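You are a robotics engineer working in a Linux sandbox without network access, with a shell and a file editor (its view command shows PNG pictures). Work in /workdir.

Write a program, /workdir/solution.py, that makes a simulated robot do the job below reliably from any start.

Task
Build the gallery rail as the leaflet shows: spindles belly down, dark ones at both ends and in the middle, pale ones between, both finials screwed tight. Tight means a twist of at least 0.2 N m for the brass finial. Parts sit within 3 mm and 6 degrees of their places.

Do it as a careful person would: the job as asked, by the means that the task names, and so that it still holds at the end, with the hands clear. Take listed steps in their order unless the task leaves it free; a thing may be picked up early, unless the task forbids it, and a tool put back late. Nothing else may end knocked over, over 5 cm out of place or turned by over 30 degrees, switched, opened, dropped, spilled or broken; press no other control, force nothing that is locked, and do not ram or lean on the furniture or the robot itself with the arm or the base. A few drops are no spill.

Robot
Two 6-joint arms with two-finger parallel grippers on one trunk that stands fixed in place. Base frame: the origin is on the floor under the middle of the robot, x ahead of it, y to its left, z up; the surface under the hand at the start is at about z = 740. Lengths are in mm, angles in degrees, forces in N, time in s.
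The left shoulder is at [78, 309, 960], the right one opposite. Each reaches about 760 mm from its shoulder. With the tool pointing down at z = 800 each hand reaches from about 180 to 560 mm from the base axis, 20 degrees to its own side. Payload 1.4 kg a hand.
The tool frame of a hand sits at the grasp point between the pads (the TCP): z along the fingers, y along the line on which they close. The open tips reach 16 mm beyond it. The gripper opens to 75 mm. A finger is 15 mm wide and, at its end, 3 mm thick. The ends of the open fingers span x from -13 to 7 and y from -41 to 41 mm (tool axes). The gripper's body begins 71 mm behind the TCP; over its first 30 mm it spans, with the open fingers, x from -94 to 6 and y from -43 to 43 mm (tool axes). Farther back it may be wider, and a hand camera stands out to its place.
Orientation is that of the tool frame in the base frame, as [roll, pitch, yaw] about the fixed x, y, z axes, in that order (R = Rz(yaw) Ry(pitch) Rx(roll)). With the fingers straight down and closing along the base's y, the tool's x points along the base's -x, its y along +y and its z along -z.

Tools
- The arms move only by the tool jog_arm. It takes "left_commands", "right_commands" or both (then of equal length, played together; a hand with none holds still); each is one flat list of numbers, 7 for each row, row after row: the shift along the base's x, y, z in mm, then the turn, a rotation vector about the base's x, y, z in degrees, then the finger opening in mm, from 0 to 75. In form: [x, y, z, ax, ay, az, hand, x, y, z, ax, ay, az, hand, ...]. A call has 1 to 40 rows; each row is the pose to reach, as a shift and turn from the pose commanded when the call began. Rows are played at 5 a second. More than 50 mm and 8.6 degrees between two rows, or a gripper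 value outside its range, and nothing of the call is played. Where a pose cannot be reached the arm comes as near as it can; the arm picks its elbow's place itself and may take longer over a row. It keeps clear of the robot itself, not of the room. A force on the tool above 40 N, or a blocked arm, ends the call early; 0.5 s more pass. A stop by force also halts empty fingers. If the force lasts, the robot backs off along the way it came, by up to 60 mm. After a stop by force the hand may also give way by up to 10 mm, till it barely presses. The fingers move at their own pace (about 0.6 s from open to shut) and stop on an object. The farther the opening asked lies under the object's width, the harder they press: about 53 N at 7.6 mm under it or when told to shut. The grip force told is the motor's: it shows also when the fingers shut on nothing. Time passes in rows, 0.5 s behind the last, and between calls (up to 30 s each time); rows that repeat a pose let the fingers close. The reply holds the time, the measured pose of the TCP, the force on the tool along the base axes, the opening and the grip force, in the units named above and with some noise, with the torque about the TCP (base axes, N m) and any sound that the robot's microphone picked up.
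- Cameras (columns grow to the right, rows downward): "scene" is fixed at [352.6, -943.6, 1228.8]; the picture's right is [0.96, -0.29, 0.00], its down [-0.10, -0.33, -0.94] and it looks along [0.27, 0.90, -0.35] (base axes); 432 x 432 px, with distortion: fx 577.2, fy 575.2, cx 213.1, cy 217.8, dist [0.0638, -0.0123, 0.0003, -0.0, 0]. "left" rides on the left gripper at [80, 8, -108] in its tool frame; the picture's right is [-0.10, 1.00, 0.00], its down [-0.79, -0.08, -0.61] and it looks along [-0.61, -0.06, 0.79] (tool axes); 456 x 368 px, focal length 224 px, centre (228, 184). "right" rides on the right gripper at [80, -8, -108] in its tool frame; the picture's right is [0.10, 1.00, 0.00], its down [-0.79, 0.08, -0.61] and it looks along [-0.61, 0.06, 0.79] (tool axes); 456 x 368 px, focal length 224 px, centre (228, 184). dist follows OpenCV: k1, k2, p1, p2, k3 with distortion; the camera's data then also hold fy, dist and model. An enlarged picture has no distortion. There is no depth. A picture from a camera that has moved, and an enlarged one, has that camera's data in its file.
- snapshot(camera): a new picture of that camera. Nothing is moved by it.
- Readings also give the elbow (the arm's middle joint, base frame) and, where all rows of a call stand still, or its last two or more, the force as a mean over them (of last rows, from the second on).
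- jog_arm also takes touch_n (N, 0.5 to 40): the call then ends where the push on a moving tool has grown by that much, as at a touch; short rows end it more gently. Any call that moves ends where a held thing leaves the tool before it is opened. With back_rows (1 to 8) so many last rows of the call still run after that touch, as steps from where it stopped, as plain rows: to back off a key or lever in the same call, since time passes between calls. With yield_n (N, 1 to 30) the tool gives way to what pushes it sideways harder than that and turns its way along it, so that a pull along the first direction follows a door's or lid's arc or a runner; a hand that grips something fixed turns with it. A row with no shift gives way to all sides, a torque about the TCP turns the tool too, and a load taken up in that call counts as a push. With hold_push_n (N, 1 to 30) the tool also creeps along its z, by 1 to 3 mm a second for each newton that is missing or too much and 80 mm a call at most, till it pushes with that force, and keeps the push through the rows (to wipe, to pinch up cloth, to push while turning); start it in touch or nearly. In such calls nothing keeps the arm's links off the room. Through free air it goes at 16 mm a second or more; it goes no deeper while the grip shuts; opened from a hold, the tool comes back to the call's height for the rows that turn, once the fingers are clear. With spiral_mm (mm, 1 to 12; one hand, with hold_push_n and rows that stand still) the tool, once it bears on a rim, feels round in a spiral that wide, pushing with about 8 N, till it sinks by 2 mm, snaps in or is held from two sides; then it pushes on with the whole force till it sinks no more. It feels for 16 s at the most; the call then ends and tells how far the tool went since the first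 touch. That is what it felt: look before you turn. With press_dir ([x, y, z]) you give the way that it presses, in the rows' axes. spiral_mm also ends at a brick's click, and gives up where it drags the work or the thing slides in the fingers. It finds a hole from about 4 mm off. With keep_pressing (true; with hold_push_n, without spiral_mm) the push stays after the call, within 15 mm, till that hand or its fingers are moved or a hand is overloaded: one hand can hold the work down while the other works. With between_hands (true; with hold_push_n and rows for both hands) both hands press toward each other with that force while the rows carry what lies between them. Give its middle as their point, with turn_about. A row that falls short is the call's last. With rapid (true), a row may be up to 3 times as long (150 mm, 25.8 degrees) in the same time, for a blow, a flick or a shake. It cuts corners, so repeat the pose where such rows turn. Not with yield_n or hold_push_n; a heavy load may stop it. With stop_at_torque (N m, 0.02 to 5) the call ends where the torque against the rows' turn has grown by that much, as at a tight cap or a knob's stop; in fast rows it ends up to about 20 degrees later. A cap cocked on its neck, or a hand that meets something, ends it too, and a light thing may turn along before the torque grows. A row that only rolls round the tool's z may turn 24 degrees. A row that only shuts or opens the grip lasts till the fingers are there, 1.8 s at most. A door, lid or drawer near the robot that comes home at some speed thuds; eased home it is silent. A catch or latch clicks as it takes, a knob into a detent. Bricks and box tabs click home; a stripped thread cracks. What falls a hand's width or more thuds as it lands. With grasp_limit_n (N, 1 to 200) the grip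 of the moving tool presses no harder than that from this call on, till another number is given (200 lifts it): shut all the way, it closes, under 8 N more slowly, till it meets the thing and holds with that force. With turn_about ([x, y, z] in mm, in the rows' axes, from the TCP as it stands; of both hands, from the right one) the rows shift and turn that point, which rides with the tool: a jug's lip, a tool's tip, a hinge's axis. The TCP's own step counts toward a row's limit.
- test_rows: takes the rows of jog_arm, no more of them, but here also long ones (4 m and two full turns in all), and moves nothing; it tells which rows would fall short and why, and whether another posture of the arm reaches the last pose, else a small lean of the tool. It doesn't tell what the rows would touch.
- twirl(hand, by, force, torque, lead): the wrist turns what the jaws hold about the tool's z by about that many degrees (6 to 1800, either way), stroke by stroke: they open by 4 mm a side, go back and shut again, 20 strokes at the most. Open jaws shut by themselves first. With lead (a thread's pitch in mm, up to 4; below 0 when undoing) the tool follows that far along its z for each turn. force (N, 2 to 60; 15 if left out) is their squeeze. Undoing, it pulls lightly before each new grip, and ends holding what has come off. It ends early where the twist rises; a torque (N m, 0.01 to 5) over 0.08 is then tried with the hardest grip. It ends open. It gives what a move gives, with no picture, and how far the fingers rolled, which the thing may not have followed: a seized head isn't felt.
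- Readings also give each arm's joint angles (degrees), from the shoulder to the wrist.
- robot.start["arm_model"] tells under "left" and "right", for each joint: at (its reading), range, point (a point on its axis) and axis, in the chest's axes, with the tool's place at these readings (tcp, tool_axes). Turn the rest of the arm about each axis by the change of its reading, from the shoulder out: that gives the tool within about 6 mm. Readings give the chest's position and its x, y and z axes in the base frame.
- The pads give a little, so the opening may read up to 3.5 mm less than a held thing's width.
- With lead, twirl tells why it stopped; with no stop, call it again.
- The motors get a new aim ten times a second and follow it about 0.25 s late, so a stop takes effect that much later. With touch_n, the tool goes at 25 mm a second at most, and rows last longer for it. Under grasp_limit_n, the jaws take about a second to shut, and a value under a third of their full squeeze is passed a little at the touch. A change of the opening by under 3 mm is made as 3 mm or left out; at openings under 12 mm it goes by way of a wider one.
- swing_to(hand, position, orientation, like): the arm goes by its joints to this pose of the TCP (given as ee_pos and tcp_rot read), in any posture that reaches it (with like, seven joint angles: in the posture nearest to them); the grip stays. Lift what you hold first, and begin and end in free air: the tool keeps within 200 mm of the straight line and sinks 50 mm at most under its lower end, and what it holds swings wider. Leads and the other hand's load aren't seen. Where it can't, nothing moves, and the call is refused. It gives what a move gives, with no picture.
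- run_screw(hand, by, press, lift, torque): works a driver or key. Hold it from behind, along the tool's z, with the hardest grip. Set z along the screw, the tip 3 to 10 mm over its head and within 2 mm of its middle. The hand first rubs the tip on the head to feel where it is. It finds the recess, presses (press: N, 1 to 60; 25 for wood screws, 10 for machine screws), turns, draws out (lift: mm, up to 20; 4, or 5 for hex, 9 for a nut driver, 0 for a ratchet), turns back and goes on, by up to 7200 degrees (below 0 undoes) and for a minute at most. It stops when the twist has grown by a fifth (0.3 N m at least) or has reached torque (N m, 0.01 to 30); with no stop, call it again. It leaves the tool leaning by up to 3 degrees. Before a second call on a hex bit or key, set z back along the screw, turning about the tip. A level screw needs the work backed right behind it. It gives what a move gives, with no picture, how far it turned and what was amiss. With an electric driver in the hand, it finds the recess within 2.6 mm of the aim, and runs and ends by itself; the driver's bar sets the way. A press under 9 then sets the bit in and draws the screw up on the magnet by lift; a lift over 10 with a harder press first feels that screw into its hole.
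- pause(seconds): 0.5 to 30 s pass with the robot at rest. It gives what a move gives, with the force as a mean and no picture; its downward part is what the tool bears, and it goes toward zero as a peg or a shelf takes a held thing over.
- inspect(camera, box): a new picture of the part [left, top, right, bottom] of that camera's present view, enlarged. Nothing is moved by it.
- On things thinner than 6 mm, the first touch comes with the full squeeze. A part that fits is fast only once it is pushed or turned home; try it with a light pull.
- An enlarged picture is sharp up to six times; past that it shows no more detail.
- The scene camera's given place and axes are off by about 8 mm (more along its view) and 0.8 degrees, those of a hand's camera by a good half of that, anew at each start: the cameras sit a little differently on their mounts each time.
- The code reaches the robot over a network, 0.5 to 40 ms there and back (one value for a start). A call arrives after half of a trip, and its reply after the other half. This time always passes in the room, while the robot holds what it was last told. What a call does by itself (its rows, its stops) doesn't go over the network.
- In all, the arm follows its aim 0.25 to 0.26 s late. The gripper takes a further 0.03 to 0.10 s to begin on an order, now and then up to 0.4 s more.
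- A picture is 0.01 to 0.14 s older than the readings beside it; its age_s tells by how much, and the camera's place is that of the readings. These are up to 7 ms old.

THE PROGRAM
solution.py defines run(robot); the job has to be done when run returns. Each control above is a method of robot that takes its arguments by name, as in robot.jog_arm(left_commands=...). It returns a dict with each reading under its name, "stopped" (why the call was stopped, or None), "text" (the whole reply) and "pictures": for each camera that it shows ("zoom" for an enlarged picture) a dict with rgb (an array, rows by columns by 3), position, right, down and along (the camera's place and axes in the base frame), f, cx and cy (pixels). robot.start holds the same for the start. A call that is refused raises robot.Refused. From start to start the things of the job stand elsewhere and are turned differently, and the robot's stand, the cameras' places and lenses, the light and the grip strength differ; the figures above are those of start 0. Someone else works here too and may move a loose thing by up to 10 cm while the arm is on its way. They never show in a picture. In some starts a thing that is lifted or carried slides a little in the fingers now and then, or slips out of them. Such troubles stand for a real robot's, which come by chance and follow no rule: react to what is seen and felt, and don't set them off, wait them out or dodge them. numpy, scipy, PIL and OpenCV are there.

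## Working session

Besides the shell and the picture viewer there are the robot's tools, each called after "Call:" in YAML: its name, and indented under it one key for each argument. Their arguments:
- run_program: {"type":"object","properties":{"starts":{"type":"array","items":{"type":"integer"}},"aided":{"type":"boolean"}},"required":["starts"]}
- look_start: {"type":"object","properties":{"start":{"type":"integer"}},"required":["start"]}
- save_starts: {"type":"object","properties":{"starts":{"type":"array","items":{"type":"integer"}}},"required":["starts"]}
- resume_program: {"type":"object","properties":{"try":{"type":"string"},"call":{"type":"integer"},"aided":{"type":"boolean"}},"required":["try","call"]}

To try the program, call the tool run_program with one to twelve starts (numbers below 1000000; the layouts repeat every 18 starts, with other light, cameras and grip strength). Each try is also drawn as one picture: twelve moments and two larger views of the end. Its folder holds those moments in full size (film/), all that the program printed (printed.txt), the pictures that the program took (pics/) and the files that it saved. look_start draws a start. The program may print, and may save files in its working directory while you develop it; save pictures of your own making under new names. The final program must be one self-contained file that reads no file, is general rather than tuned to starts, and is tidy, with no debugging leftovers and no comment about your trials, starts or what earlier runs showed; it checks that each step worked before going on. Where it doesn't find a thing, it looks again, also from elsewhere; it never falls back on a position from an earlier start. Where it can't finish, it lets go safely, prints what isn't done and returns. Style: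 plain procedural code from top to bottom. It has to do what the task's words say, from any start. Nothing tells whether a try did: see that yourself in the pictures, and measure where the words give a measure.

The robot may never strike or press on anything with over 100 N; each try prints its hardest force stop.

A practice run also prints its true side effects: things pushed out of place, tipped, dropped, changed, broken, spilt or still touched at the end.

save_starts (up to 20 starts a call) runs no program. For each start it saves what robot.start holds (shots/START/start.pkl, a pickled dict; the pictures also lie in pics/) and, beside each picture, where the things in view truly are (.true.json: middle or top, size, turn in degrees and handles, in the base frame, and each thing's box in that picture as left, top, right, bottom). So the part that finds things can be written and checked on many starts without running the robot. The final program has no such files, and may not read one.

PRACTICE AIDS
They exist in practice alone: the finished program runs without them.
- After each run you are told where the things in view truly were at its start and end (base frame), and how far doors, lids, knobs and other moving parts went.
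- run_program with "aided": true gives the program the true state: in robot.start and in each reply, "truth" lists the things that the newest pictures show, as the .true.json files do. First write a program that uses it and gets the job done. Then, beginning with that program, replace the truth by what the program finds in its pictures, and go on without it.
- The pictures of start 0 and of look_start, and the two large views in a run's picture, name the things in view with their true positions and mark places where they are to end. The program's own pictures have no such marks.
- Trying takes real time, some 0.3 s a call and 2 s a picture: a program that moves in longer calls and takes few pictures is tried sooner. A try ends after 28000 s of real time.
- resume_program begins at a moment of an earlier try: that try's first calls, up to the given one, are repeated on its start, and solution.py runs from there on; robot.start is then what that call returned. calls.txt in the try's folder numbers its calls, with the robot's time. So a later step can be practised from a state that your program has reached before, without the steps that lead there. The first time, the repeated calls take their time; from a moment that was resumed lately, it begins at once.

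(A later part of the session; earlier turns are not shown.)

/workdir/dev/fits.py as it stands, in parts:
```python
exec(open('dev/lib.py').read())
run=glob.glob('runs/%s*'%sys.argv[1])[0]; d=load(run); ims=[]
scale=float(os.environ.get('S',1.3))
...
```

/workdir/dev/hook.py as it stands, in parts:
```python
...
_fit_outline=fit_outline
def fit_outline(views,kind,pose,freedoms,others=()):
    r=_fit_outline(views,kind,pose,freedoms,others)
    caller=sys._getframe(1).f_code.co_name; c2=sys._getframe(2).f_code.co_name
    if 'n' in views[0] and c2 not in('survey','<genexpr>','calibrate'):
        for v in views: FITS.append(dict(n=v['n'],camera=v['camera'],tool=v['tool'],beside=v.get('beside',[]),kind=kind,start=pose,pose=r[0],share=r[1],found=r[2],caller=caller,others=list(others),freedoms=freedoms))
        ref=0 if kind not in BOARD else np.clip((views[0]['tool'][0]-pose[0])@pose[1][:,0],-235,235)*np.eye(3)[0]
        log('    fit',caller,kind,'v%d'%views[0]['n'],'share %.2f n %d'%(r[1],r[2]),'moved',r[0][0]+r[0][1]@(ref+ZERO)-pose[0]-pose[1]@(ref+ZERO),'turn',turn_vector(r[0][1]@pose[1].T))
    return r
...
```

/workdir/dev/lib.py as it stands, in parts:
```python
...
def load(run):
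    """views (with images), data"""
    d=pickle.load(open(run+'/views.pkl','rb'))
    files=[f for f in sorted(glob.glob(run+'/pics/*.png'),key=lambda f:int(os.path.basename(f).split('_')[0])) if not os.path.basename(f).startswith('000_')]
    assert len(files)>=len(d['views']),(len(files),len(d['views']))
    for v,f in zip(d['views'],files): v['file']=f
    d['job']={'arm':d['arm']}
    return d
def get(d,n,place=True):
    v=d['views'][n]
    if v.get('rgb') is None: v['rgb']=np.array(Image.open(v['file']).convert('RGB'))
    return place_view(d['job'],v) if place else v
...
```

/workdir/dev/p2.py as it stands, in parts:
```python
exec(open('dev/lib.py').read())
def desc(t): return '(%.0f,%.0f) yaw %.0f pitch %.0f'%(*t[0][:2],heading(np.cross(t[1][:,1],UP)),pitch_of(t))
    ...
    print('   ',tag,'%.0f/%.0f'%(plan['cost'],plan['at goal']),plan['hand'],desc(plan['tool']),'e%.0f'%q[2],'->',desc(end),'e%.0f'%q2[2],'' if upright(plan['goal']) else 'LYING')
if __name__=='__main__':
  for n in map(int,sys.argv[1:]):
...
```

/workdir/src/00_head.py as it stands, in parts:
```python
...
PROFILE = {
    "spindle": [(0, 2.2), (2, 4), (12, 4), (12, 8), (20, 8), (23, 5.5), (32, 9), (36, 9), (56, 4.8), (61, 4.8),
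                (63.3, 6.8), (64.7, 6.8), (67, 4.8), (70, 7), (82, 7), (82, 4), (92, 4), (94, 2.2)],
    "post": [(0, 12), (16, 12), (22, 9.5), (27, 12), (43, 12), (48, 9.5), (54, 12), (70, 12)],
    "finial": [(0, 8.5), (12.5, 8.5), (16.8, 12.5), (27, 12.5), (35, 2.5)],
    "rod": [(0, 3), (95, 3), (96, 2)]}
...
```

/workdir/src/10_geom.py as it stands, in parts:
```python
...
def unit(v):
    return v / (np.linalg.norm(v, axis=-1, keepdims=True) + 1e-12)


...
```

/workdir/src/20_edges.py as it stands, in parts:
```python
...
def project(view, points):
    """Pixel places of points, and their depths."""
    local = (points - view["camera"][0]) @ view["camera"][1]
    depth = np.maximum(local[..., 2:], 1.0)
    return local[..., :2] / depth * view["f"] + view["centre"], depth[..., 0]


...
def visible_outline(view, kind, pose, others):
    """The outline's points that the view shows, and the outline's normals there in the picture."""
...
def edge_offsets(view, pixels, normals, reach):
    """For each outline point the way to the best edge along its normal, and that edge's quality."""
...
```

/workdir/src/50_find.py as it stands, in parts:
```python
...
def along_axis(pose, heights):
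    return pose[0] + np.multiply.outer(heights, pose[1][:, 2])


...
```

View /workdir/out/fits.png

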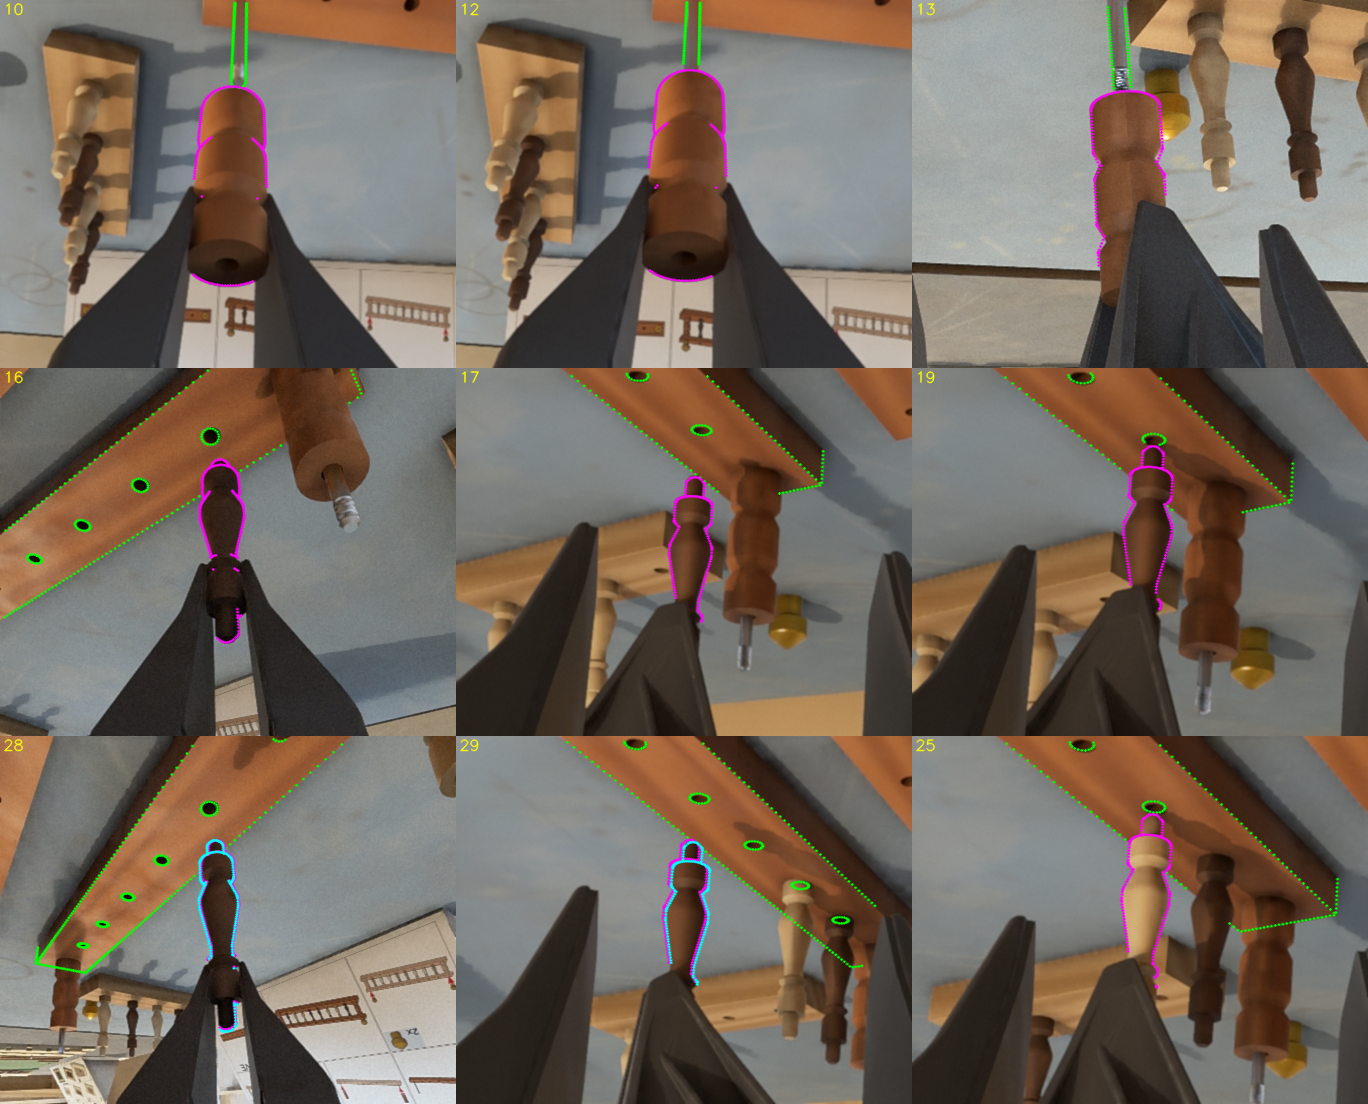

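```bash
cd /workdir && cat > dev/refit.py <<'EOF'
exec(open('dev/lib.py').read())
def logged(run):
    d=load(run); out=[]; prev=None
    for f in d['fits']:
        v=dict(get(d,f['n'],False),camera=f['camera'],tool=f['tool'],beside=f['beside']); v.pop('free',0)
        if prev is not None and prev['pose'] is f['pose']: out[-1][0].append(v)
        else: out.append(([v],f))
        prev=f
    return out
def new_tensor(view, blur):
    if ("edges", blur) not in view:
        sharp, soft = (cv2.GaussianBlur(view["rgb"].astype(np.float32), (0, 0), s) for s in (blur, blur + 3))
        mix = np.array([[1.6, 2, 1 / 3], [0, -2, 1 / 3], [-1.6, 0, 1 / 3]], np.float32)
        dx, dy = ((cv2.Scharr(sharp, -1, *way, scale=(blur + 0.5) / 32) / (soft + 20)) @ mix for way in ((1, 0), (0, 1)))
        view["edges", blur] = np.dstack([(dx * dx).sum(2), (dx * dy).sum(2), (dy * dy).sum(2)])
    return view["edges", blur]
if __name__=='__main__':
    L=logged(glob.glob('runs/%s*'%sys.argv[1])[0]); old=edge_tensor
    prof={}
    for views,f in L:
        res=[]
        for name,fn in (('old',old),('new',new_tensor)):
            edge_tensor=fn; vs=[dict(v) for v in views]
            pose,share,found=fit_outline(vs,f['kind'],f['start'],f['freedoms'],f['others']); res.append('%s %.2f %s'%(name,share,(pose[0]-f['pose'][0]).round(2)))
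            if f['kind'] in PROFILE:
                for v in vs:
                    pts,nn=visible_outline(v,f['kind'],pose,f['others']); px,dep=project(v,pts); off,q=edge_offsets(v,px,nn,4)
                    loc=(pts-pose[0])@pose[1]; ax=project(v,along_axis(pose,loc[:,2]))[0]; outw=(unit(px-ax)*nn).sum(1); ok=(q>.4)&(abs(outw)>.6)
                    prof.setdefault((name,f['kind']),[]).append(np.c_[loc[:,2],off*np.sign(outw)*dep/v['f']][ok])
        print(f['caller'],f['kind'],f['n'],*res)
    for k in sorted(prof):
        a=np.vstack(prof[k]); print(k,' '.join('%d:%.2f'%(h,np.median(a[m,1])) for h in range(0,96,4) for m in [(a[:,0]>=h)&(a[:,0]<h+4)] if m.sum()>8))
EOF
python3 dev/refit.py 026
```

```text
look_at_rail bottom 0 old 0.81 [0. 0. 0.] new 0.88 [ 0.04 -0.3   0.  ]
look_at_rail bottom 1 old 0.87 [0. 0. 0.] new 0.90 [0.05 0.04 0.  ]
fit_resting post 2 old 0.85 [0. 0. 0.] new 0.78 [-0.13  0.03  0.  ]
fit_resting post 3 old 0.92 [0. 0. 0.] new 0.92 [ 0.01 -0.    0.  ]
sight rod 4 old 0.78 [0. 0. 0.] new 0.79 [0.04 0.02 0.02]
sight rod 5 old 0.70 [0. 0. 0.] new 0.82 [ 0.02 -0.03 -0.03]
fit_load post 4 old 0.88 [0. 0. 0.] new 0.90 [ 0.09 -0.06  0.19]
sight rod 6 old 0.88 [0. 0. 0.] new 0.90 [0.02 0.03 0.01]
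sight rod 7 old 0.75 [0. 0. 0.] new 0.81 [ 0.19 -0.07  0.01]
fit_load post 6 old 0.78 [0. 0. 0.] new 0.78 [-0.12  0.02  0.21]
fit_resting post 8 old 0.89 [0. 0. 0.] new 0.89 [-0.03 -0.03  0.  ]
fit_resting post 9 old 0.83 [0. 0. 0.] new 0.88 [-0.03  0.01  0.  ]
sight rod 10 old 0.48 [0. 0. 0.] new 0.54 [0.03 0.04 0.02]
sight rod 11 old 0.72 [0. 0. 0.] new 0.83 [-0.04  0.   -0.04]
fit_load post 10 old 0.72 [0. 0. 0.] new 0.83 [-0.31  0.23  0.06]
sight rod 12 old 0.45 [0. 0. 0.] new 0.45 [-0.    0.04  0.  ]
sight rod 13 old 0.56 [0. 0. 0.] new 0.76 [-0.05 -0.02  0.  ]
fit_load post 12 old 0.82 [0. 0. 0.] new 0.90 [-0.27  0.07 -0.02]
fit_resting spindle 14 old 0.80 [0. 0. 0.] new 0.81 [-0.04 -0.03  0.  ]
fit_resting spindle 15 old 0.77 [0. 0. 0.] new 0.81 [-0.09 -0.03  0.  ]
sight bottom 16 old 0.89 [0. 0. 0.] new 0.96 [ 0.11  0.41 -0.08]
sight bottom 17 old 0.85 [0. 0. 0.] new 0.88 [-0.05  0.08  0.13]
fit_load spindle 16 old 0.61 [0. 0. 0.] new 0.77 [-0.01 -0.15 -0.32]
sight bottom 18 old 0.93 [0. 0. 0.] new 0.94 [ 0.03 -0.02  0.04]
sight bottom 19 old 0.78 [0. 0. 0.] new 0.85 [-0.03  0.12  0.15]
fit_load spindle 18 old 0.67 [0. 0. 0.] new 0.76 [-0.17  0.12  0.06]
fit_resting spindle 20 old 0.85 [0. 0. 0.] new 0.86 [-0.04 -0.03  0.  ]
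fit_resting spindle 21 old 0.79 [0. 0. 0.] new 0.80 [-0.02 -0.04  0.  ]
sight bottom 22 old 0.91 [0. 0. 0.] new 0.97 [0.07 0.11 0.01]
sight bottom 23 old 0.75 [0. 0. 0.] new 0.80 [-0.05  0.07  0.12]
fit_load spindle 22 old 0.85 [0. 0. 0.] new 0.86 [-0.15  0.05  0.07]
sight bottom 24 old 0.95 [0. 0. 0.] new 0.98 [0.06 0.06 0.02]
sight bottom 25 old 0.73 [0. 0. 0.] new 0.74 [-0.02  0.11  0.13]
fit_load spindle 24 old 0.79 [0. 0. 0.] new 0.82 [-0.07 -0.01  0.1 ]
fit_resting spindle 26 old 0.75 [0. 0. 0.] new 0.79 [-0.07 -0.06  0.  ]
fit_resting spindle 27 old 0.75 [0. 0. 0.] new 0.77 [-0.11  0.    0.  ]
sight bottom 28 old 0.84 [0. 0. 0.] new 0.92 [ 0.17  0.35 -0.15]
sight bottom 29 old 0.65 [0. 0. 0.] new 0.70 [-0.04  0.11  0.14]
fit_load spindle 28 old 0.55 [0. 0. 0.] new 0.72 [-0.25  0.12  0.18]
fit_load spindle 28 old 0.52 [0. 0. 0.] new 0.69 [ 0.47  0.31 -0.43]
('new', 'post') 0:0.03 4:-0.02 8:0.00 12:-0.05 16:-0.11 20:0.16 24:0.04 28:-0.07 32:-0.09 36:-0.05 40:0.03 44:0.47 48:-0.53 52:-0.15 56:-0.08 60:-0.05 64:-0.05 68:0.07
('new', 'rod') 24:0.06 28:-0.05 32:0.08 36:0.10 40:0.02 44:-0.12 48:-0.42 52:-0.35 56:-0.25 60:-0.19 64:-0.09 68:-0.11 72:-0.11 76:-0.24 80:-0.22 84:0.11 88:0.06 92:-0.02
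('new', 'spindle') 0:-0.05 4:-0.24 8:-0.09 12:-0.03 16:-0.12 20:-0.21 24:-0.57 28:-0.52 32:-0.22 36:-0.08 40:-0.08 44:-0.06 48:-0.08 52:-0.07 56:-0.12 60:-0.36 64:0.13 68:-0.11 72:-0.09 76:-0.07 80:-0.19 84:-0.08 88:-0.06 92:-0.07
('old', 'post') 0:0.01 4:-0.04 8:-0.01 12:-0.07 16:-0.13 20:0.03 24:-0.00 28:-0.11 32:-0.14 36:-0.13 40:-0.02 44:0.43 48:-0.38 52:-0.18 56:-0.09 60:-0.10 64:-0.08 68:0.01
('old', 'rod') 28:-0.06 32:0.05 36:0.11 40:0.01 44:-0.12 48:-0.63 52:-0.43 56:-0.25 60:-0.17 64:-0.06 68:-0.08 72:-0.09 76:-0.19 80:-0.15 84:0.13 88:0.13 92:-0.01
('old', 'spindle') 0:-0.06 4:-0.29 8:-0.14 12:-0.03 16:-0.13 20:-0.30 24:-0.61 28:-0.59 32:-0.29 36:-0.10 40:-0.09 44:-0.08 48:-0.09 52:-0.08 56:-0.12 60:-0.41 64:0.09 68:-0.13 72:-0.15 76:-0.14 80:-0.24 84:-0.12 88:-0.05 92:-0.16
```

```bash
cd /workdir && wc -l src/*.py dev/*.py && cat src/00_head.py src/10_geom.py src/20_edges.py
```

```text
    75 src/00_head.py
   132 src/10_geom.py
   237 src/20_edges.py
   176 src/30_motion.py
   290 src/40_calib.py
   253 src/50_find.py
   197 src/60_plan.py
   284 src/70_skills.py
    21 src/90_main.py
     8 dev/c1.py
    41 dev/c2.py
    31 dev/c3.py
     5 dev/c4.py
    18 dev/c5.py
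    17 dev/c6.py
    13 dev/c7.py
    27 dev/e1.py
    33 dev/e2.py
    23 dev/e3.py
    15 dev/e4.py
    16 dev/e5.py
    29 dev/exp_head.py
    16 dev/f1.py
    12 dev/fits.py
    37 dev/g1.py
    38 dev/h1.py
    50 dev/h2.py
    38 dev/h3.py
    59 dev/h4.py
    82 dev/hook.py
    14 dev/j1.py
     5 dev/j1a.py
    12 dev/j2.py
    19 dev/j3.py
    40 dev/kin.py
    19 dev/lay.py
    50 dev/lib.py
    15 dev/m1.py
    57 dev/m2.py
    11 dev/m3.py
    14 dev/m4.py
    16 dev/m5.py
    20 dev/m6.py
    15 dev/mont.py
    21 dev/p1.py
    32 dev/p2.py
    15 dev/p3.py
    12 dev/p4.py
    34 dev/prof.py
    14 dev/r1.py
    12 dev/r2.py
    32 dev/refit.py
    19 dev/s1.py
    18 dev/s2.py
    18 dev/s3.py
    16 dev/s4.py
    12 dev/t1.py
     5 dev/t2.py
    16 dev/tab.py
    26 dev/x1.py
    11 dev/x2.py
  2893 total
"""Builds the gallery rail: posts, spindles, top rail and finials, in the leaflet's order.

The arms' readings are off by some degrees, so each arm is first calibrated on the holes of the
two rails. All parts are then found, gripped and set in by fitting their outlines to pictures
from the hand cameras. Lengths are in mm, angles in degrees; a pose is (position, rotation).
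"""
import itertools

import cv2
import numpy as np
from scipy import ndimage
from scipy.spatial.transform import Rotation

# ---------------------------------------------------------------- the kit and the robot

TABLE = 740.0
RAIL_LENGTH = 470.0
PITCH = 430.0 / 9
ROD_AT = 215.0
ROD_TOP = 855.0
SOCKETS = (np.arange(8) - 3.5) * PITCH
DARK, PALE = "red", "tan"
PATTERN = [DARK, PALE, PALE, DARK, DARK, PALE, PALE, DARK]
BLOCK_SLOTS = (np.arange(4) - 1.5) * 44.0
TENON = 12.0
RAILS = ("bottom", "top")
# Length, width and height of the boards, and the places and radii of their holes.
BOARD = {"bottom": (RAIL_LENGTH, 50.0, 19.0), "top": (RAIL_LENGTH, 32.0, 14.0), "block": (180.0, 56.0, 22.0)}
HOLES = {"bottom": [(s, 4.3) for s in SOCKETS],
         "top": [(-ROD_AT, 3.5)] + [(s, 4.3) for s in SOCKETS] + [(ROD_AT, 3.5)],
         "block": []}
# Turned parts as (height, radius) from the lower end up.
PROFILE = {
    "spindle": [(0, 2.2), (2, 4), (12, 4), (12, 8), (20, 8), (23, 5.5), (32, 9), (36, 9), (56, 4.8), (61, 4.8),
                (63.3, 6.8), (64.7, 6.8), (67, 4.8), (70, 7), (82, 7), (82, 4), (92, 4), (94, 2.2)],
    "post": [(0, 12), (16, 12), (22, 9.5), (27, 12), (43, 12), (48, 9.5), (54, 12), (70, 12)],
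    "finial": [(0, 8.5), (12.5, 8.5), (16.8, 12.5), (27, 12.5), (35, 2.5)],
    "rod": [(0, 3), (95, 3), (96, 2)]}

# At what height a part is gripped, and its radius there.
GRIP_AT = {"spindle": 77.0, "post": 56.0, "finial": 23.0, "rod": 62.0}
GRIP_RADIUS = {"spindle": 7.0, "post": 12.0, "finial": 13.0, "rod": 3.0}
# The bottom rail is worked on at this distance, where a hand can stand upright over its rods.
WORK_X = 435.0
RAILS_APART = 95.0
# Kind, colour and number of all things, in the order in which they are looked for.
KIT = [("bottom", "red", 1), ("top", "red", 1), ("block", "tan", 2), ("spindle", DARK, 4), ("spindle", PALE, 4),
       ("post", "red", 2), ("finial", "brass", 2)]
# The part of the table that is searched, in cells, and the share of an outline that proves a thing.
CELL = 3.0
PLAN = np.array(np.meshgrid(np.arange(170, 880, CELL), np.arange(-640, 640, CELL), indexing="ij"))
GOOD_FIT = 0.45

HANDS = ("left", "right")
SIDE = {"left": 1, "right": -1}
OTHER = {"left": "right", "right": "left"}
JOINTS = [0, 1, 3, 4, 5, 6]
LINK_MASS = [1.47, 0.98, 0.47, 0.4, 0.7]
# Half the backlash of the first joint and of the wrist's middle joint.
BASE_PLAY, WRIST_PLAY = 0.07, 0.12
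# A finger's outline as (tool z, thickness, reach toward the tool's -x).
FINGER = [(15.5, 2.9, 4), (6, 4.6, 11), (-12, 7.6, 20), (-30, 15, 36), (-48, 23, 62), (-62, 23, 94)]
# The gripper's body, the wrist and the camera, as boxes (low corner, high corner) in the tool's frame.
HAND_BOXES = np.array([[[-94, -62, -105], [8, 62, -62]], [[-94, -50, -215], [8, 50, -105]],
                       [[0, -24, -150], [100, 24, -92]]], float)
# Nothing on the table reaches up to this height.
CLEAR = 868.0
UP = np.array([0.0, 0.0, 1.0])
ZERO = np.zeros(3)


class Trouble(Exception):
    """A step that went wrong."""


# ---------------------------------------------------------------- geometry and kinematics

def turn(vector):
    return cv2.Rodrigues(np.radians(np.asarray(vector, float)))[0]


def turn_vector(rotation):
    return Rotation.from_matrix(rotation).as_rotvec(degrees=True)


def unit(v):
    return v / (np.linalg.norm(v, axis=-1, keepdims=True) + 1e-12)


def yawed(angle):
    return turn([0, 0, angle])


def heading(v):
    return np.degrees(np.arctan2(v[1], v[0]))


def wrap(angle, period=360):
    return (angle + period / 2) % period - period / 2


def tool_rotation(yaw, pitch):
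    """Fingers down, then leant forward by pitch, with 'forward' at the heading yaw."""
    return yawed(yaw) @ turn([0, -pitch, 0]) @ np.diag([-1.0, 1.0, -1.0])


def shortest_turn(a, b):
    """The rotation that takes the direction a to the direction b."""
    axis = np.cross(a, b)
    return turn(unit(axis) * np.degrees(np.arctan2(np.linalg.norm(axis), a @ b)))


def compose(a, b):
    return a[0] + a[1] @ b[0], a[1] @ b[1]


def inverse(a):
    return -a[1].T @ a[0], a[1].T


def shifted(pose, shift):
    return pose[0] + np.asarray(shift, float), pose[1]


def read_arm(start, hand):
    """The arm's model, its camera's mount and its still unknown errors."""
    model, picture = start["arm_model"][hand], start["pictures"][hand]
    chest = np.array(start["chest position"], float)
    tool = np.array(model["tcp"]) + chest, Rotation.from_matrix(np.array(model["tool_axes"]).T).as_matrix()
    return {"at": np.array(model["at"])[JOINTS], "range": np.array(model["range"])[JOINTS], "tool": tool,
            "points": np.array(model["point"])[JOINTS] + chest, "axes": unit(np.array(model["axis"])[JOINTS]),
            "mount": compose(inverse(tool), picture_pose(picture)), "errors": ERROR_MEAN.copy(), "f": picture["f"],
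            "centre": np.array([picture["cx"], picture["cy"]]), "size": np.array(np.shape(picture["rgb"])[1::-1])}


def picture_pose(picture):
    axes = np.array([picture["right"], picture["down"], picture["along"]], float).T
    return np.array(picture["position"], float), Rotation.from_matrix(axes).as_matrix()


def forward(arm, q):
    """The tool's pose and each joint's point and axis at the joint angles q."""
    shift, rotation, points, axes = ZERO, np.eye(3), [], []
    for point, axis, angle in zip(arm["points"], arm["axes"], q - arm["at"]):
        points.append(shift + rotation @ point)
        axes.append(rotation @ axis)
        step = turn(axis * angle)
        shift, rotation = shift + rotation @ (point - step @ point), rotation @ step
    return compose((shift, rotation), arm["tool"]), np.array(points), np.array(axes)


def solve_joints(arm, pose, q=None):
    """The joint angles for a pose, and how far they fall short of it."""
    q = np.array(arm["at"] if q is None else q, float)
    for _ in range(40):
        (p, rotation), points, axes = forward(arm, q)
        miss = np.r_[pose[0] - p, 3 * turn_vector(pose[1] @ rotation.T)]
        jacobian = np.vstack([np.radians(np.cross(axes, p - points)).T, 3 * axes.T])
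        step = np.linalg.solve(jacobian.T @ jacobian + 0.02 * np.eye(6), jacobian.T @ miss)
        new = np.clip(q + step * min(1, 25 / (np.abs(step).max() + 1e-9)), *arm["range"].T)
        if np.abs(new - q).max() < 0.002:
            break
        q = new
    return q, np.linalg.norm(miss)


# An arm's errors: 6 joint offsets, 4 sags per N m, the base's shift and tilt, the camera's shift and turn.
ERROR_MEAN = np.r_[np.zeros(6), 0.06, 0.05, 0.35, 0.5, np.zeros(11)]
ERROR_SPREAD = np.r_[1, 1.2, 1.2, 3.5, 3, 3, 0.04, 0.06, 0.15, 0.4, 15, 6, 4, 0.3, 0.3, 4, 4, 4, 0.5, 0.5, 0.5]


def gravity_torques(arm, q):
    (_, rotation), points, axes = forward(arm, q)
    centres = np.array([(points[1] + points[2]) / 2, (points[2] + points[3]) / 2, points[3], points[4],
                        points[5] + 50 * rotation[:, 2]])
    weights = np.outer(LINK_MASS, -0.00981 * UP)
    return np.array([np.cross(centres[i - 1:] - points[i], weights[i - 1:]).sum(0) @ axes[i] for i in range(1, 5)])


def joint_errors(arm, q):
    torques = gravity_torques(arm, q)
    return arm["errors"][:6] + np.r_[0, arm["errors"][6:10] * torques, 0] + np.eye(6)[4] * WRIST_PLAY * np.tanh(torques[3] / 0.03)


def base_error(arm):
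    tilt = turn(np.r_[arm["errors"][13:15], 0])
    return arm["errors"][10:13] + arm["points"][0] - tilt @ arm["points"][0], tilt


def true_tool(arm, q):
    """Where the tool truly is when its motors read q."""
    return compose(base_error(arm), forward(arm, q + joint_errors(arm, q))[0])


def true_mount(arm):
    return compose(arm["mount"], (arm["errors"][15:18], turn(arm["errors"][18:21])))


def joints_for(arm, pose, q=None):
    """The motor angles that bring the tool truly to a pose, and their room to the joints' ends."""
    free = dict(arm, range=arm["range"] + [-8, 8])
    q, miss = solve_joints(free, compose(inverse(base_error(arm)), pose), q)
    q = q - joint_errors(arm, q - joint_errors(arm, q))
    low, high = arm["range"].T + [[0, 0, 22, 0, 0, 0], [0, 0, 0, 0, 0, 0]]
    return q, min((q - low).min(), (high - q).min()) if miss < 0.3 else -10 - miss


# ---------------------------------------------------------------- outlines and edge fitting

def project(view, points):
    """Pixel places of points, and their depths."""
    local = (points - view["camera"][0]) @ view["camera"][1]
    depth = np.maximum(local[..., 2:], 1.0)
    return local[..., :2] / depth * view["f"] + view["centre"], depth[..., 0]


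def on_plane(view, pixels, height):
    """Where the rays through these pixels meet a level plane."""
    rays = np.c_[(pixels - view["centre"]) / view["f"], np.ones(len(pixels))] @ view["camera"][1].T
    return view["camera"][0] + rays * ((height - view["camera"][0][2]) / np.minimum(rays[:, 2], -1e-3))[:, None]


def sample(image, pixels):
    """Bilinear values of an image at pixel places; zero outside it."""
    flat = pixels.reshape(-1, 2).astype(np.float32)
    grid = np.pad(flat, ((0, -len(flat) % 256 or 256), (0, 0))).reshape(-1, 256, 2)
    values = cv2.remap(image, grid, None, cv2.INTER_LINEAR)
    return values.reshape(-1, *image.shape[2:])[:len(flat)].reshape(*pixels.shape[:-1], *image.shape[2:])


def finger_corners(gap, side):
    return np.array([[x, side * (gap / 2 + y), z] for z, thick, reach in FINGER
                     for x, y in ((6, 0), (6, thick), (-reach, 0), (-reach, 0.6 * thick))])


def free_mask(view):
    """1 where the picture isn't covered by the gripper itself, or by the other one if that is beside it."""
    if "free" not in view:
        mask = np.ones(view["rgb"].shape[:2], np.uint8)
        for tool, opening in [(view["tool"], view["gap"])] + view.get("beside", []):
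            pieces = [np.array(list(itertools.product((-94, 9), (-64, 64), (-130, -61))), float)]
            for side in (-1, 1):
                corners = finger_corners(opening, side)
                pieces += [corners[i:i + 8] for i in range(0, len(corners) - 4, 4)]
            for piece in pieces:
                pixels = project(view, tool[0] + piece @ tool[1].T)[0]
                cv2.fillConvexPoly(mask, cv2.convexHull(np.clip(pixels, -9000, 9000).round().astype(np.int32)), 0)
        grow = 2 * int(1 + view["f"] / 250) + 1
        view["free"] = cv2.erode(mask, np.ones((grow, grow), np.uint8), borderValue=0).astype(np.float32)
    return view["free"]


def edge_tensor(view, blur):
    """Products of the colour gradients (xx, xy, yy), weighing hue more than shade."""
    if ("edges", blur) not in view:
        log = np.log(cv2.GaussianBlur(view["rgb"].astype(np.float32), (0, 0), blur) + 20)
        colour = np.dstack([1.6 * (log[..., 0] - log[..., 2]), 2 * (log[..., 0] - log[..., 1]), log.mean(2)])
        dx, dy = (cv2.Scharr(colour, -1, *way, scale=(blur + 0.5) / 32) for way in ((1, 0), (0, 1)))
        view["edges", blur] = np.dstack([(dx * dx).sum(2), (dx * dy).sum(2), (dy * dy).sum(2)])
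    return view["edges", blur]


def edge_response(view, blur, pixels, normals):
    """The strength of the edge across each normal, and how much (0 to 1) it looks like an outline."""
    xx, xy, yy = np.moveaxis(sample(edge_tensor(view, blur), pixels), -1, 0)
    nx, ny = normals[..., 0], normals[..., 1]
    across = np.maximum(xx * nx * nx + 2 * xy * nx * ny + yy * ny * ny, 0)
    return np.sqrt(across), across / (across + 5 * np.maximum(xx + yy - across, 0) + 0.03 ** 2)


def turned_outline(kind, eye):
    """Points and tangents of a turned part's outline, seen from eye; all in the part's own frame."""
    profile = np.array(PROFILE[kind], float)
    closed = np.vstack([[profile[0, 0], 0], profile, [profile[-1, 0], 0]])
    away, toward = np.hypot(eye[0], eye[1]) + 1e-6, np.arctan2(eye[1], eye[0])
    dh, dr = np.diff(closed, axis=0).T
    grazing = (closed[:-1, 1] * dh + dr * (eye[2] - closed[:-1, 0])) / (away * np.maximum(dh, 1e-6))
    angles = np.arccos(np.clip(grazing, -1, 1))
    rows = []
    for i, (h, r) in enumerate(closed[:-1]):
        if abs(grazing[i]) < 1:
            count = max(1, int(np.hypot(dh[i], dr[i]) / 1.2))
            rows += [(h + t * dh[i], r + t * dr[i], angles[i], dh[i], dr[i], 0) for t in (np.arange(count) + 0.5) / count]
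        if i and dh[i - 1] * dr[i] < dh[i] * dr[i - 1]:
            count = int(abs(angles[i] - angles[i - 1]) * r / 0.8 + 0.5)
            rows += [(h, r, angles[i - 1] + (k + 0.5) / count * (angles[i] - angles[i - 1]), 0, 0, 1) for k in range(count)]
    h, r, angle, up, out, around = np.tile(np.array(rows), (2, 1)).T
    angle = toward + angle * np.repeat([1, -1], len(rows))
    cos, sin = np.cos(angle), np.sin(angle)
    points = np.c_[r * cos, r * sin, h]
    tangents = unit(np.c_[out * cos - around * sin, out * sin + around * cos, up])
    seen = ~hidden_by_turned(kind, points, eye, -0.12)
    return points[seen], tangents[seen]


def hidden_by_turned(kind, points, eye, grow):
    """Whether a turned part, grown by some mm, lies between points and the eye (in the part's frame)."""
    heights, radii = np.array(PROFILE[kind], float).T
    rays = unit(eye - points)
    nearest = np.clip(-(points[:, :2] * rays[:, :2]).sum(1) / ((rays[:, :2] ** 2).sum(1) + 1e-9), 0, 300)
    steps = np.maximum(nearest[:, None] + np.arange(-30, 40, 1.5), 0.7)
    path = points[:, None] + steps[..., None] * rays[:, None]
    radius = np.interp(path[..., 2], heights + 1e-6 * np.arange(len(heights)), radii + grow, -1, -1)
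    return (np.hypot(path[..., 0], path[..., 1]) < radius).any(1)


def board_outline(kind, eye):
    """Points and tangents of a board's top edges, its upright corners and the rims of its holes."""
    length, width, height = BOARD[kind]
    corners = np.array([[1, 1, 0], [-1, 1, 0], [-1, -1, 0], [1, -1, 0]]) * [length / 2, width / 2, 0]
    lines, facing = [], []
    for a, b in zip(corners, np.roll(corners, -1, 0)):
        lines.append((a + height * UP, b + height * UP))
        facing.append((eye - a) @ unit(a + b) > 0)
    lines += [(a, a + height * UP) for i, a in enumerate(corners) if facing[i] != facing[i - 1]]
    points, tangents = [], []
    for a, b in lines:
        size = np.linalg.norm(b - a)
        count = int(size / (4 if size > 100 else 2))
        points.append(a + np.outer((np.arange(count) + 0.5) / count, b - a))
        tangents.append(np.tile(unit(b - a), (count, 1)))
    angle = np.linspace(0, 2 * np.pi, 20, endpoint=False)
    for place, radius in HOLES[kind]:
        points.append(np.c_[place + radius * np.cos(angle), radius * np.sin(angle), np.full(20, height)])
        tangents.append(np.c_[-np.sin(angle), np.cos(angle), np.zeros(20)])
    return np.vstack(points), np.vstack(tangents)


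def fingertip_outline(side):
    """Points and tangents along the end of a fully open finger, in the tool's frame."""
    corners = np.array([[5, 44.1, -6], [5, 40.3, 15.5], [5, 38.0, 15.5], [5, 36.6, 10]]) * [1, side, 1]
    lines = [(a, b, (np.arange(n) + 1) / (n + 1)) for a, b, n in zip(corners, corners[1:], (24, 7, 6))]
    return (np.vstack([a + np.outer(t, b - a) for a, b, t in lines]),
            np.vstack([np.tile(unit(b - a), (len(t), 1)) for a, b, t in lines]))


def hidden_by(kind, pose, points, eye):
    """Whether a part at a pose lies between points and the eye."""
    points, eye = (points - pose[0]) @ pose[1], (eye - pose[0]) @ pose[1]
    if kind in PROFILE:
        return hidden_by_turned(kind, points, eye, 1.0)
    length, width, height = BOARD[kind]
    ends = [(np.array(corner) - points) / (eye - points + 1e-9)
            for corner in ([-length / 2 - 1, -width / 2 - 1, 0], [length / 2 + 1, width / 2 + 1, height])]
    enter, leave = np.minimum(*ends).max(1), np.maximum(*ends).min(1)
    return (enter < leave) & (leave > 0.01) & (enter < 1)


def visible_outline(view, kind, pose, others):
    """The outline's points that the view shows, and the outline's normals there in the picture."""
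    eye = view["camera"][0]
    if kind in (-1, 1):
        points, tangents = fingertip_outline(kind)
    else:
        points, tangents = (turned_outline if kind in PROFILE else board_outline)(kind, (eye - pose[0]) @ pose[1])
    points, tangents = pose[0] + points @ pose[1].T, tangents @ pose[1].T
    pixels, depth = project(view, points)
    seen = (depth > 20) & ((sample(free_mask(view), pixels) > 0.9) | (kind in (-1, 1)))
    for other, other_pose in others:
        if seen.any():
            seen[seen] = ~hidden_by(other, other_pose, points[seen], eye)
    along = unit(project(view, points + 0.1 * tangents)[0] - pixels)
    return points[seen], np.c_[along[:, 1], -along[:, 0]][seen]


def slide(direction, spread, search=0):
    """A freedom of a fitted part: a shift, with its expected size and the range that is searched."""
    return {"shift": np.asarray(direction, float), "axis": ZERO, "about": ZERO, "spread": spread, "search": search}


def swivel(axis, about, spread, search=0):
    """A freedom of a fitted part: a turn about a point."""
    return {"shift": ZERO, "axis": np.asarray(axis, float), "about": about, "spread": spread, "search": search}


def displaced(pose, freedoms, amounts):
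    for freedom, amount in zip(freedoms[::-1], amounts[::-1]):
        rotation = turn(freedom["axis"] * amount)
        pose = compose((freedom["shift"] * amount + freedom["about"] - rotation @ freedom["about"], rotation), pose)
    return pose


def motions(points, freedoms, amounts):
    """How each point moves for one unit of each freedom."""
    shift = sum(f["shift"] * a for f, a in zip(freedoms, amounts))
    return np.array([f["shift"] + np.radians(np.cross(f["axis"], points - f["about"] - shift)) for f in freedoms])


def search_outline(views, kind, pose, freedoms, others):
    """The amounts of the freedoms, out of a grid, at which the outline lies best on edges."""
    none = np.zeros(len(freedoms))
    parts = [(view, *visible_outline(view, kind, pose, others)) for view in views]
    parts = [(view, points[::1 + len(points) // 150], normals[::1 + len(points) // 150])
             for view, points, normals in parts if len(points) > 3]
    if not parts:
        return none
    rates = np.max([np.linalg.norm(project(view, points + motions(points, freedoms, none))[0]
                                   - project(view, points)[0], axis=2).mean(1) for view, points, _ in parts], axis=0)
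    ranges = np.array([f["search"] for f in freedoms], float)
    step = 2.5
    while np.prod(2 * np.ceil(ranges * rates / step) + 1) > 6000:
        step *= 1.2
    grid = np.array(list(itertools.product(*[np.linspace(-r, r, 2 * int(np.ceil(r * rate / step)) + 1)
                                             for r, rate in zip(ranges, rates)])))
    score = 0
    for view, points, normals in parts:
        pixels = project(view, points + np.tensordot(grid, motions(points, freedoms, none), 1))[0]
        score = score + edge_response(view, max(1.5, round(step / 2)), pixels, normals)[1].sum(1)
    return grid[np.argmax(score * (1 - 0.04 * ((grid / (ranges + 1e-9)) ** 2).sum(1)))]


def edge_offsets(view, pixels, normals, reach):
    """For each outline point the way to the best edge along its normal, and that edge's quality."""
    offsets = np.arange(-reach, reach + 0.1, 0.5)
    strength, quality = edge_response(view, 1.0, pixels[:, None] + offsets[:, None] * normals[:, None], normals[:, None])
    peak = (strength[:, 1:-1] >= strength[:, :-2]) & (strength[:, 1:-1] > strength[:, 2:])
    merit = peak * (quality * np.sqrt(strength) * np.exp(-0.5 * (offsets / (0.7 * reach)) ** 2))[:, 1:-1]
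    rows, best = np.arange(len(pixels)), merit.argmax(1) + 1
    low, mid, high = (strength[rows, np.clip(best + k, 0, len(offsets) - 1)] for k in (-2, 0, 2))
    between = np.clip(0.5 * (low - high) / np.minimum(low - 2 * mid + high, -1e-9), -0.5, 0.5)
    return offsets[best] + between, quality[rows, best] * (merit.max(1) > 0)


def fit_outline(views, kind, pose, freedoms, others=()):
    """Fits a part to the views' edges. Gives its pose, the share of its outline found, and the points found."""
    amounts = search_outline(views, kind, pose, freedoms, others)
    prior = np.diag([f["spread"] ** -2.0 for f in freedoms])
    found = total = 0
    for reach in (7, 5, 4, 3, 3, 2.5, 2.5):
        normal, right, found, total = prior.copy(), -prior @ amounts, 0, 0
        for view in views:
            points, normals = visible_outline(view, kind, displaced(pose, freedoms, amounts), others)
            if len(points):
                pixels = project(view, points)[0]
                offsets, quality = edge_offsets(view, pixels, normals, reach)
                rates = ((project(view, points + 0.01 * motions(points, freedoms, amounts))[0] - pixels) * normals).sum(2) * 100
                weights = quality / (1 + (offsets / (0.3 * reach)) ** 2) ** 2
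                normal += (rates * weights) @ rates.T
                right += (rates * weights) @ offsets
                found, total = found + ((quality > 0.4) & (np.abs(offsets) < 1.5)).sum(), total + len(points)
        amounts = amounts + np.linalg.solve(normal, right)
    return displaced(pose, freedoms, amounts), found / max(total, 1), found
```

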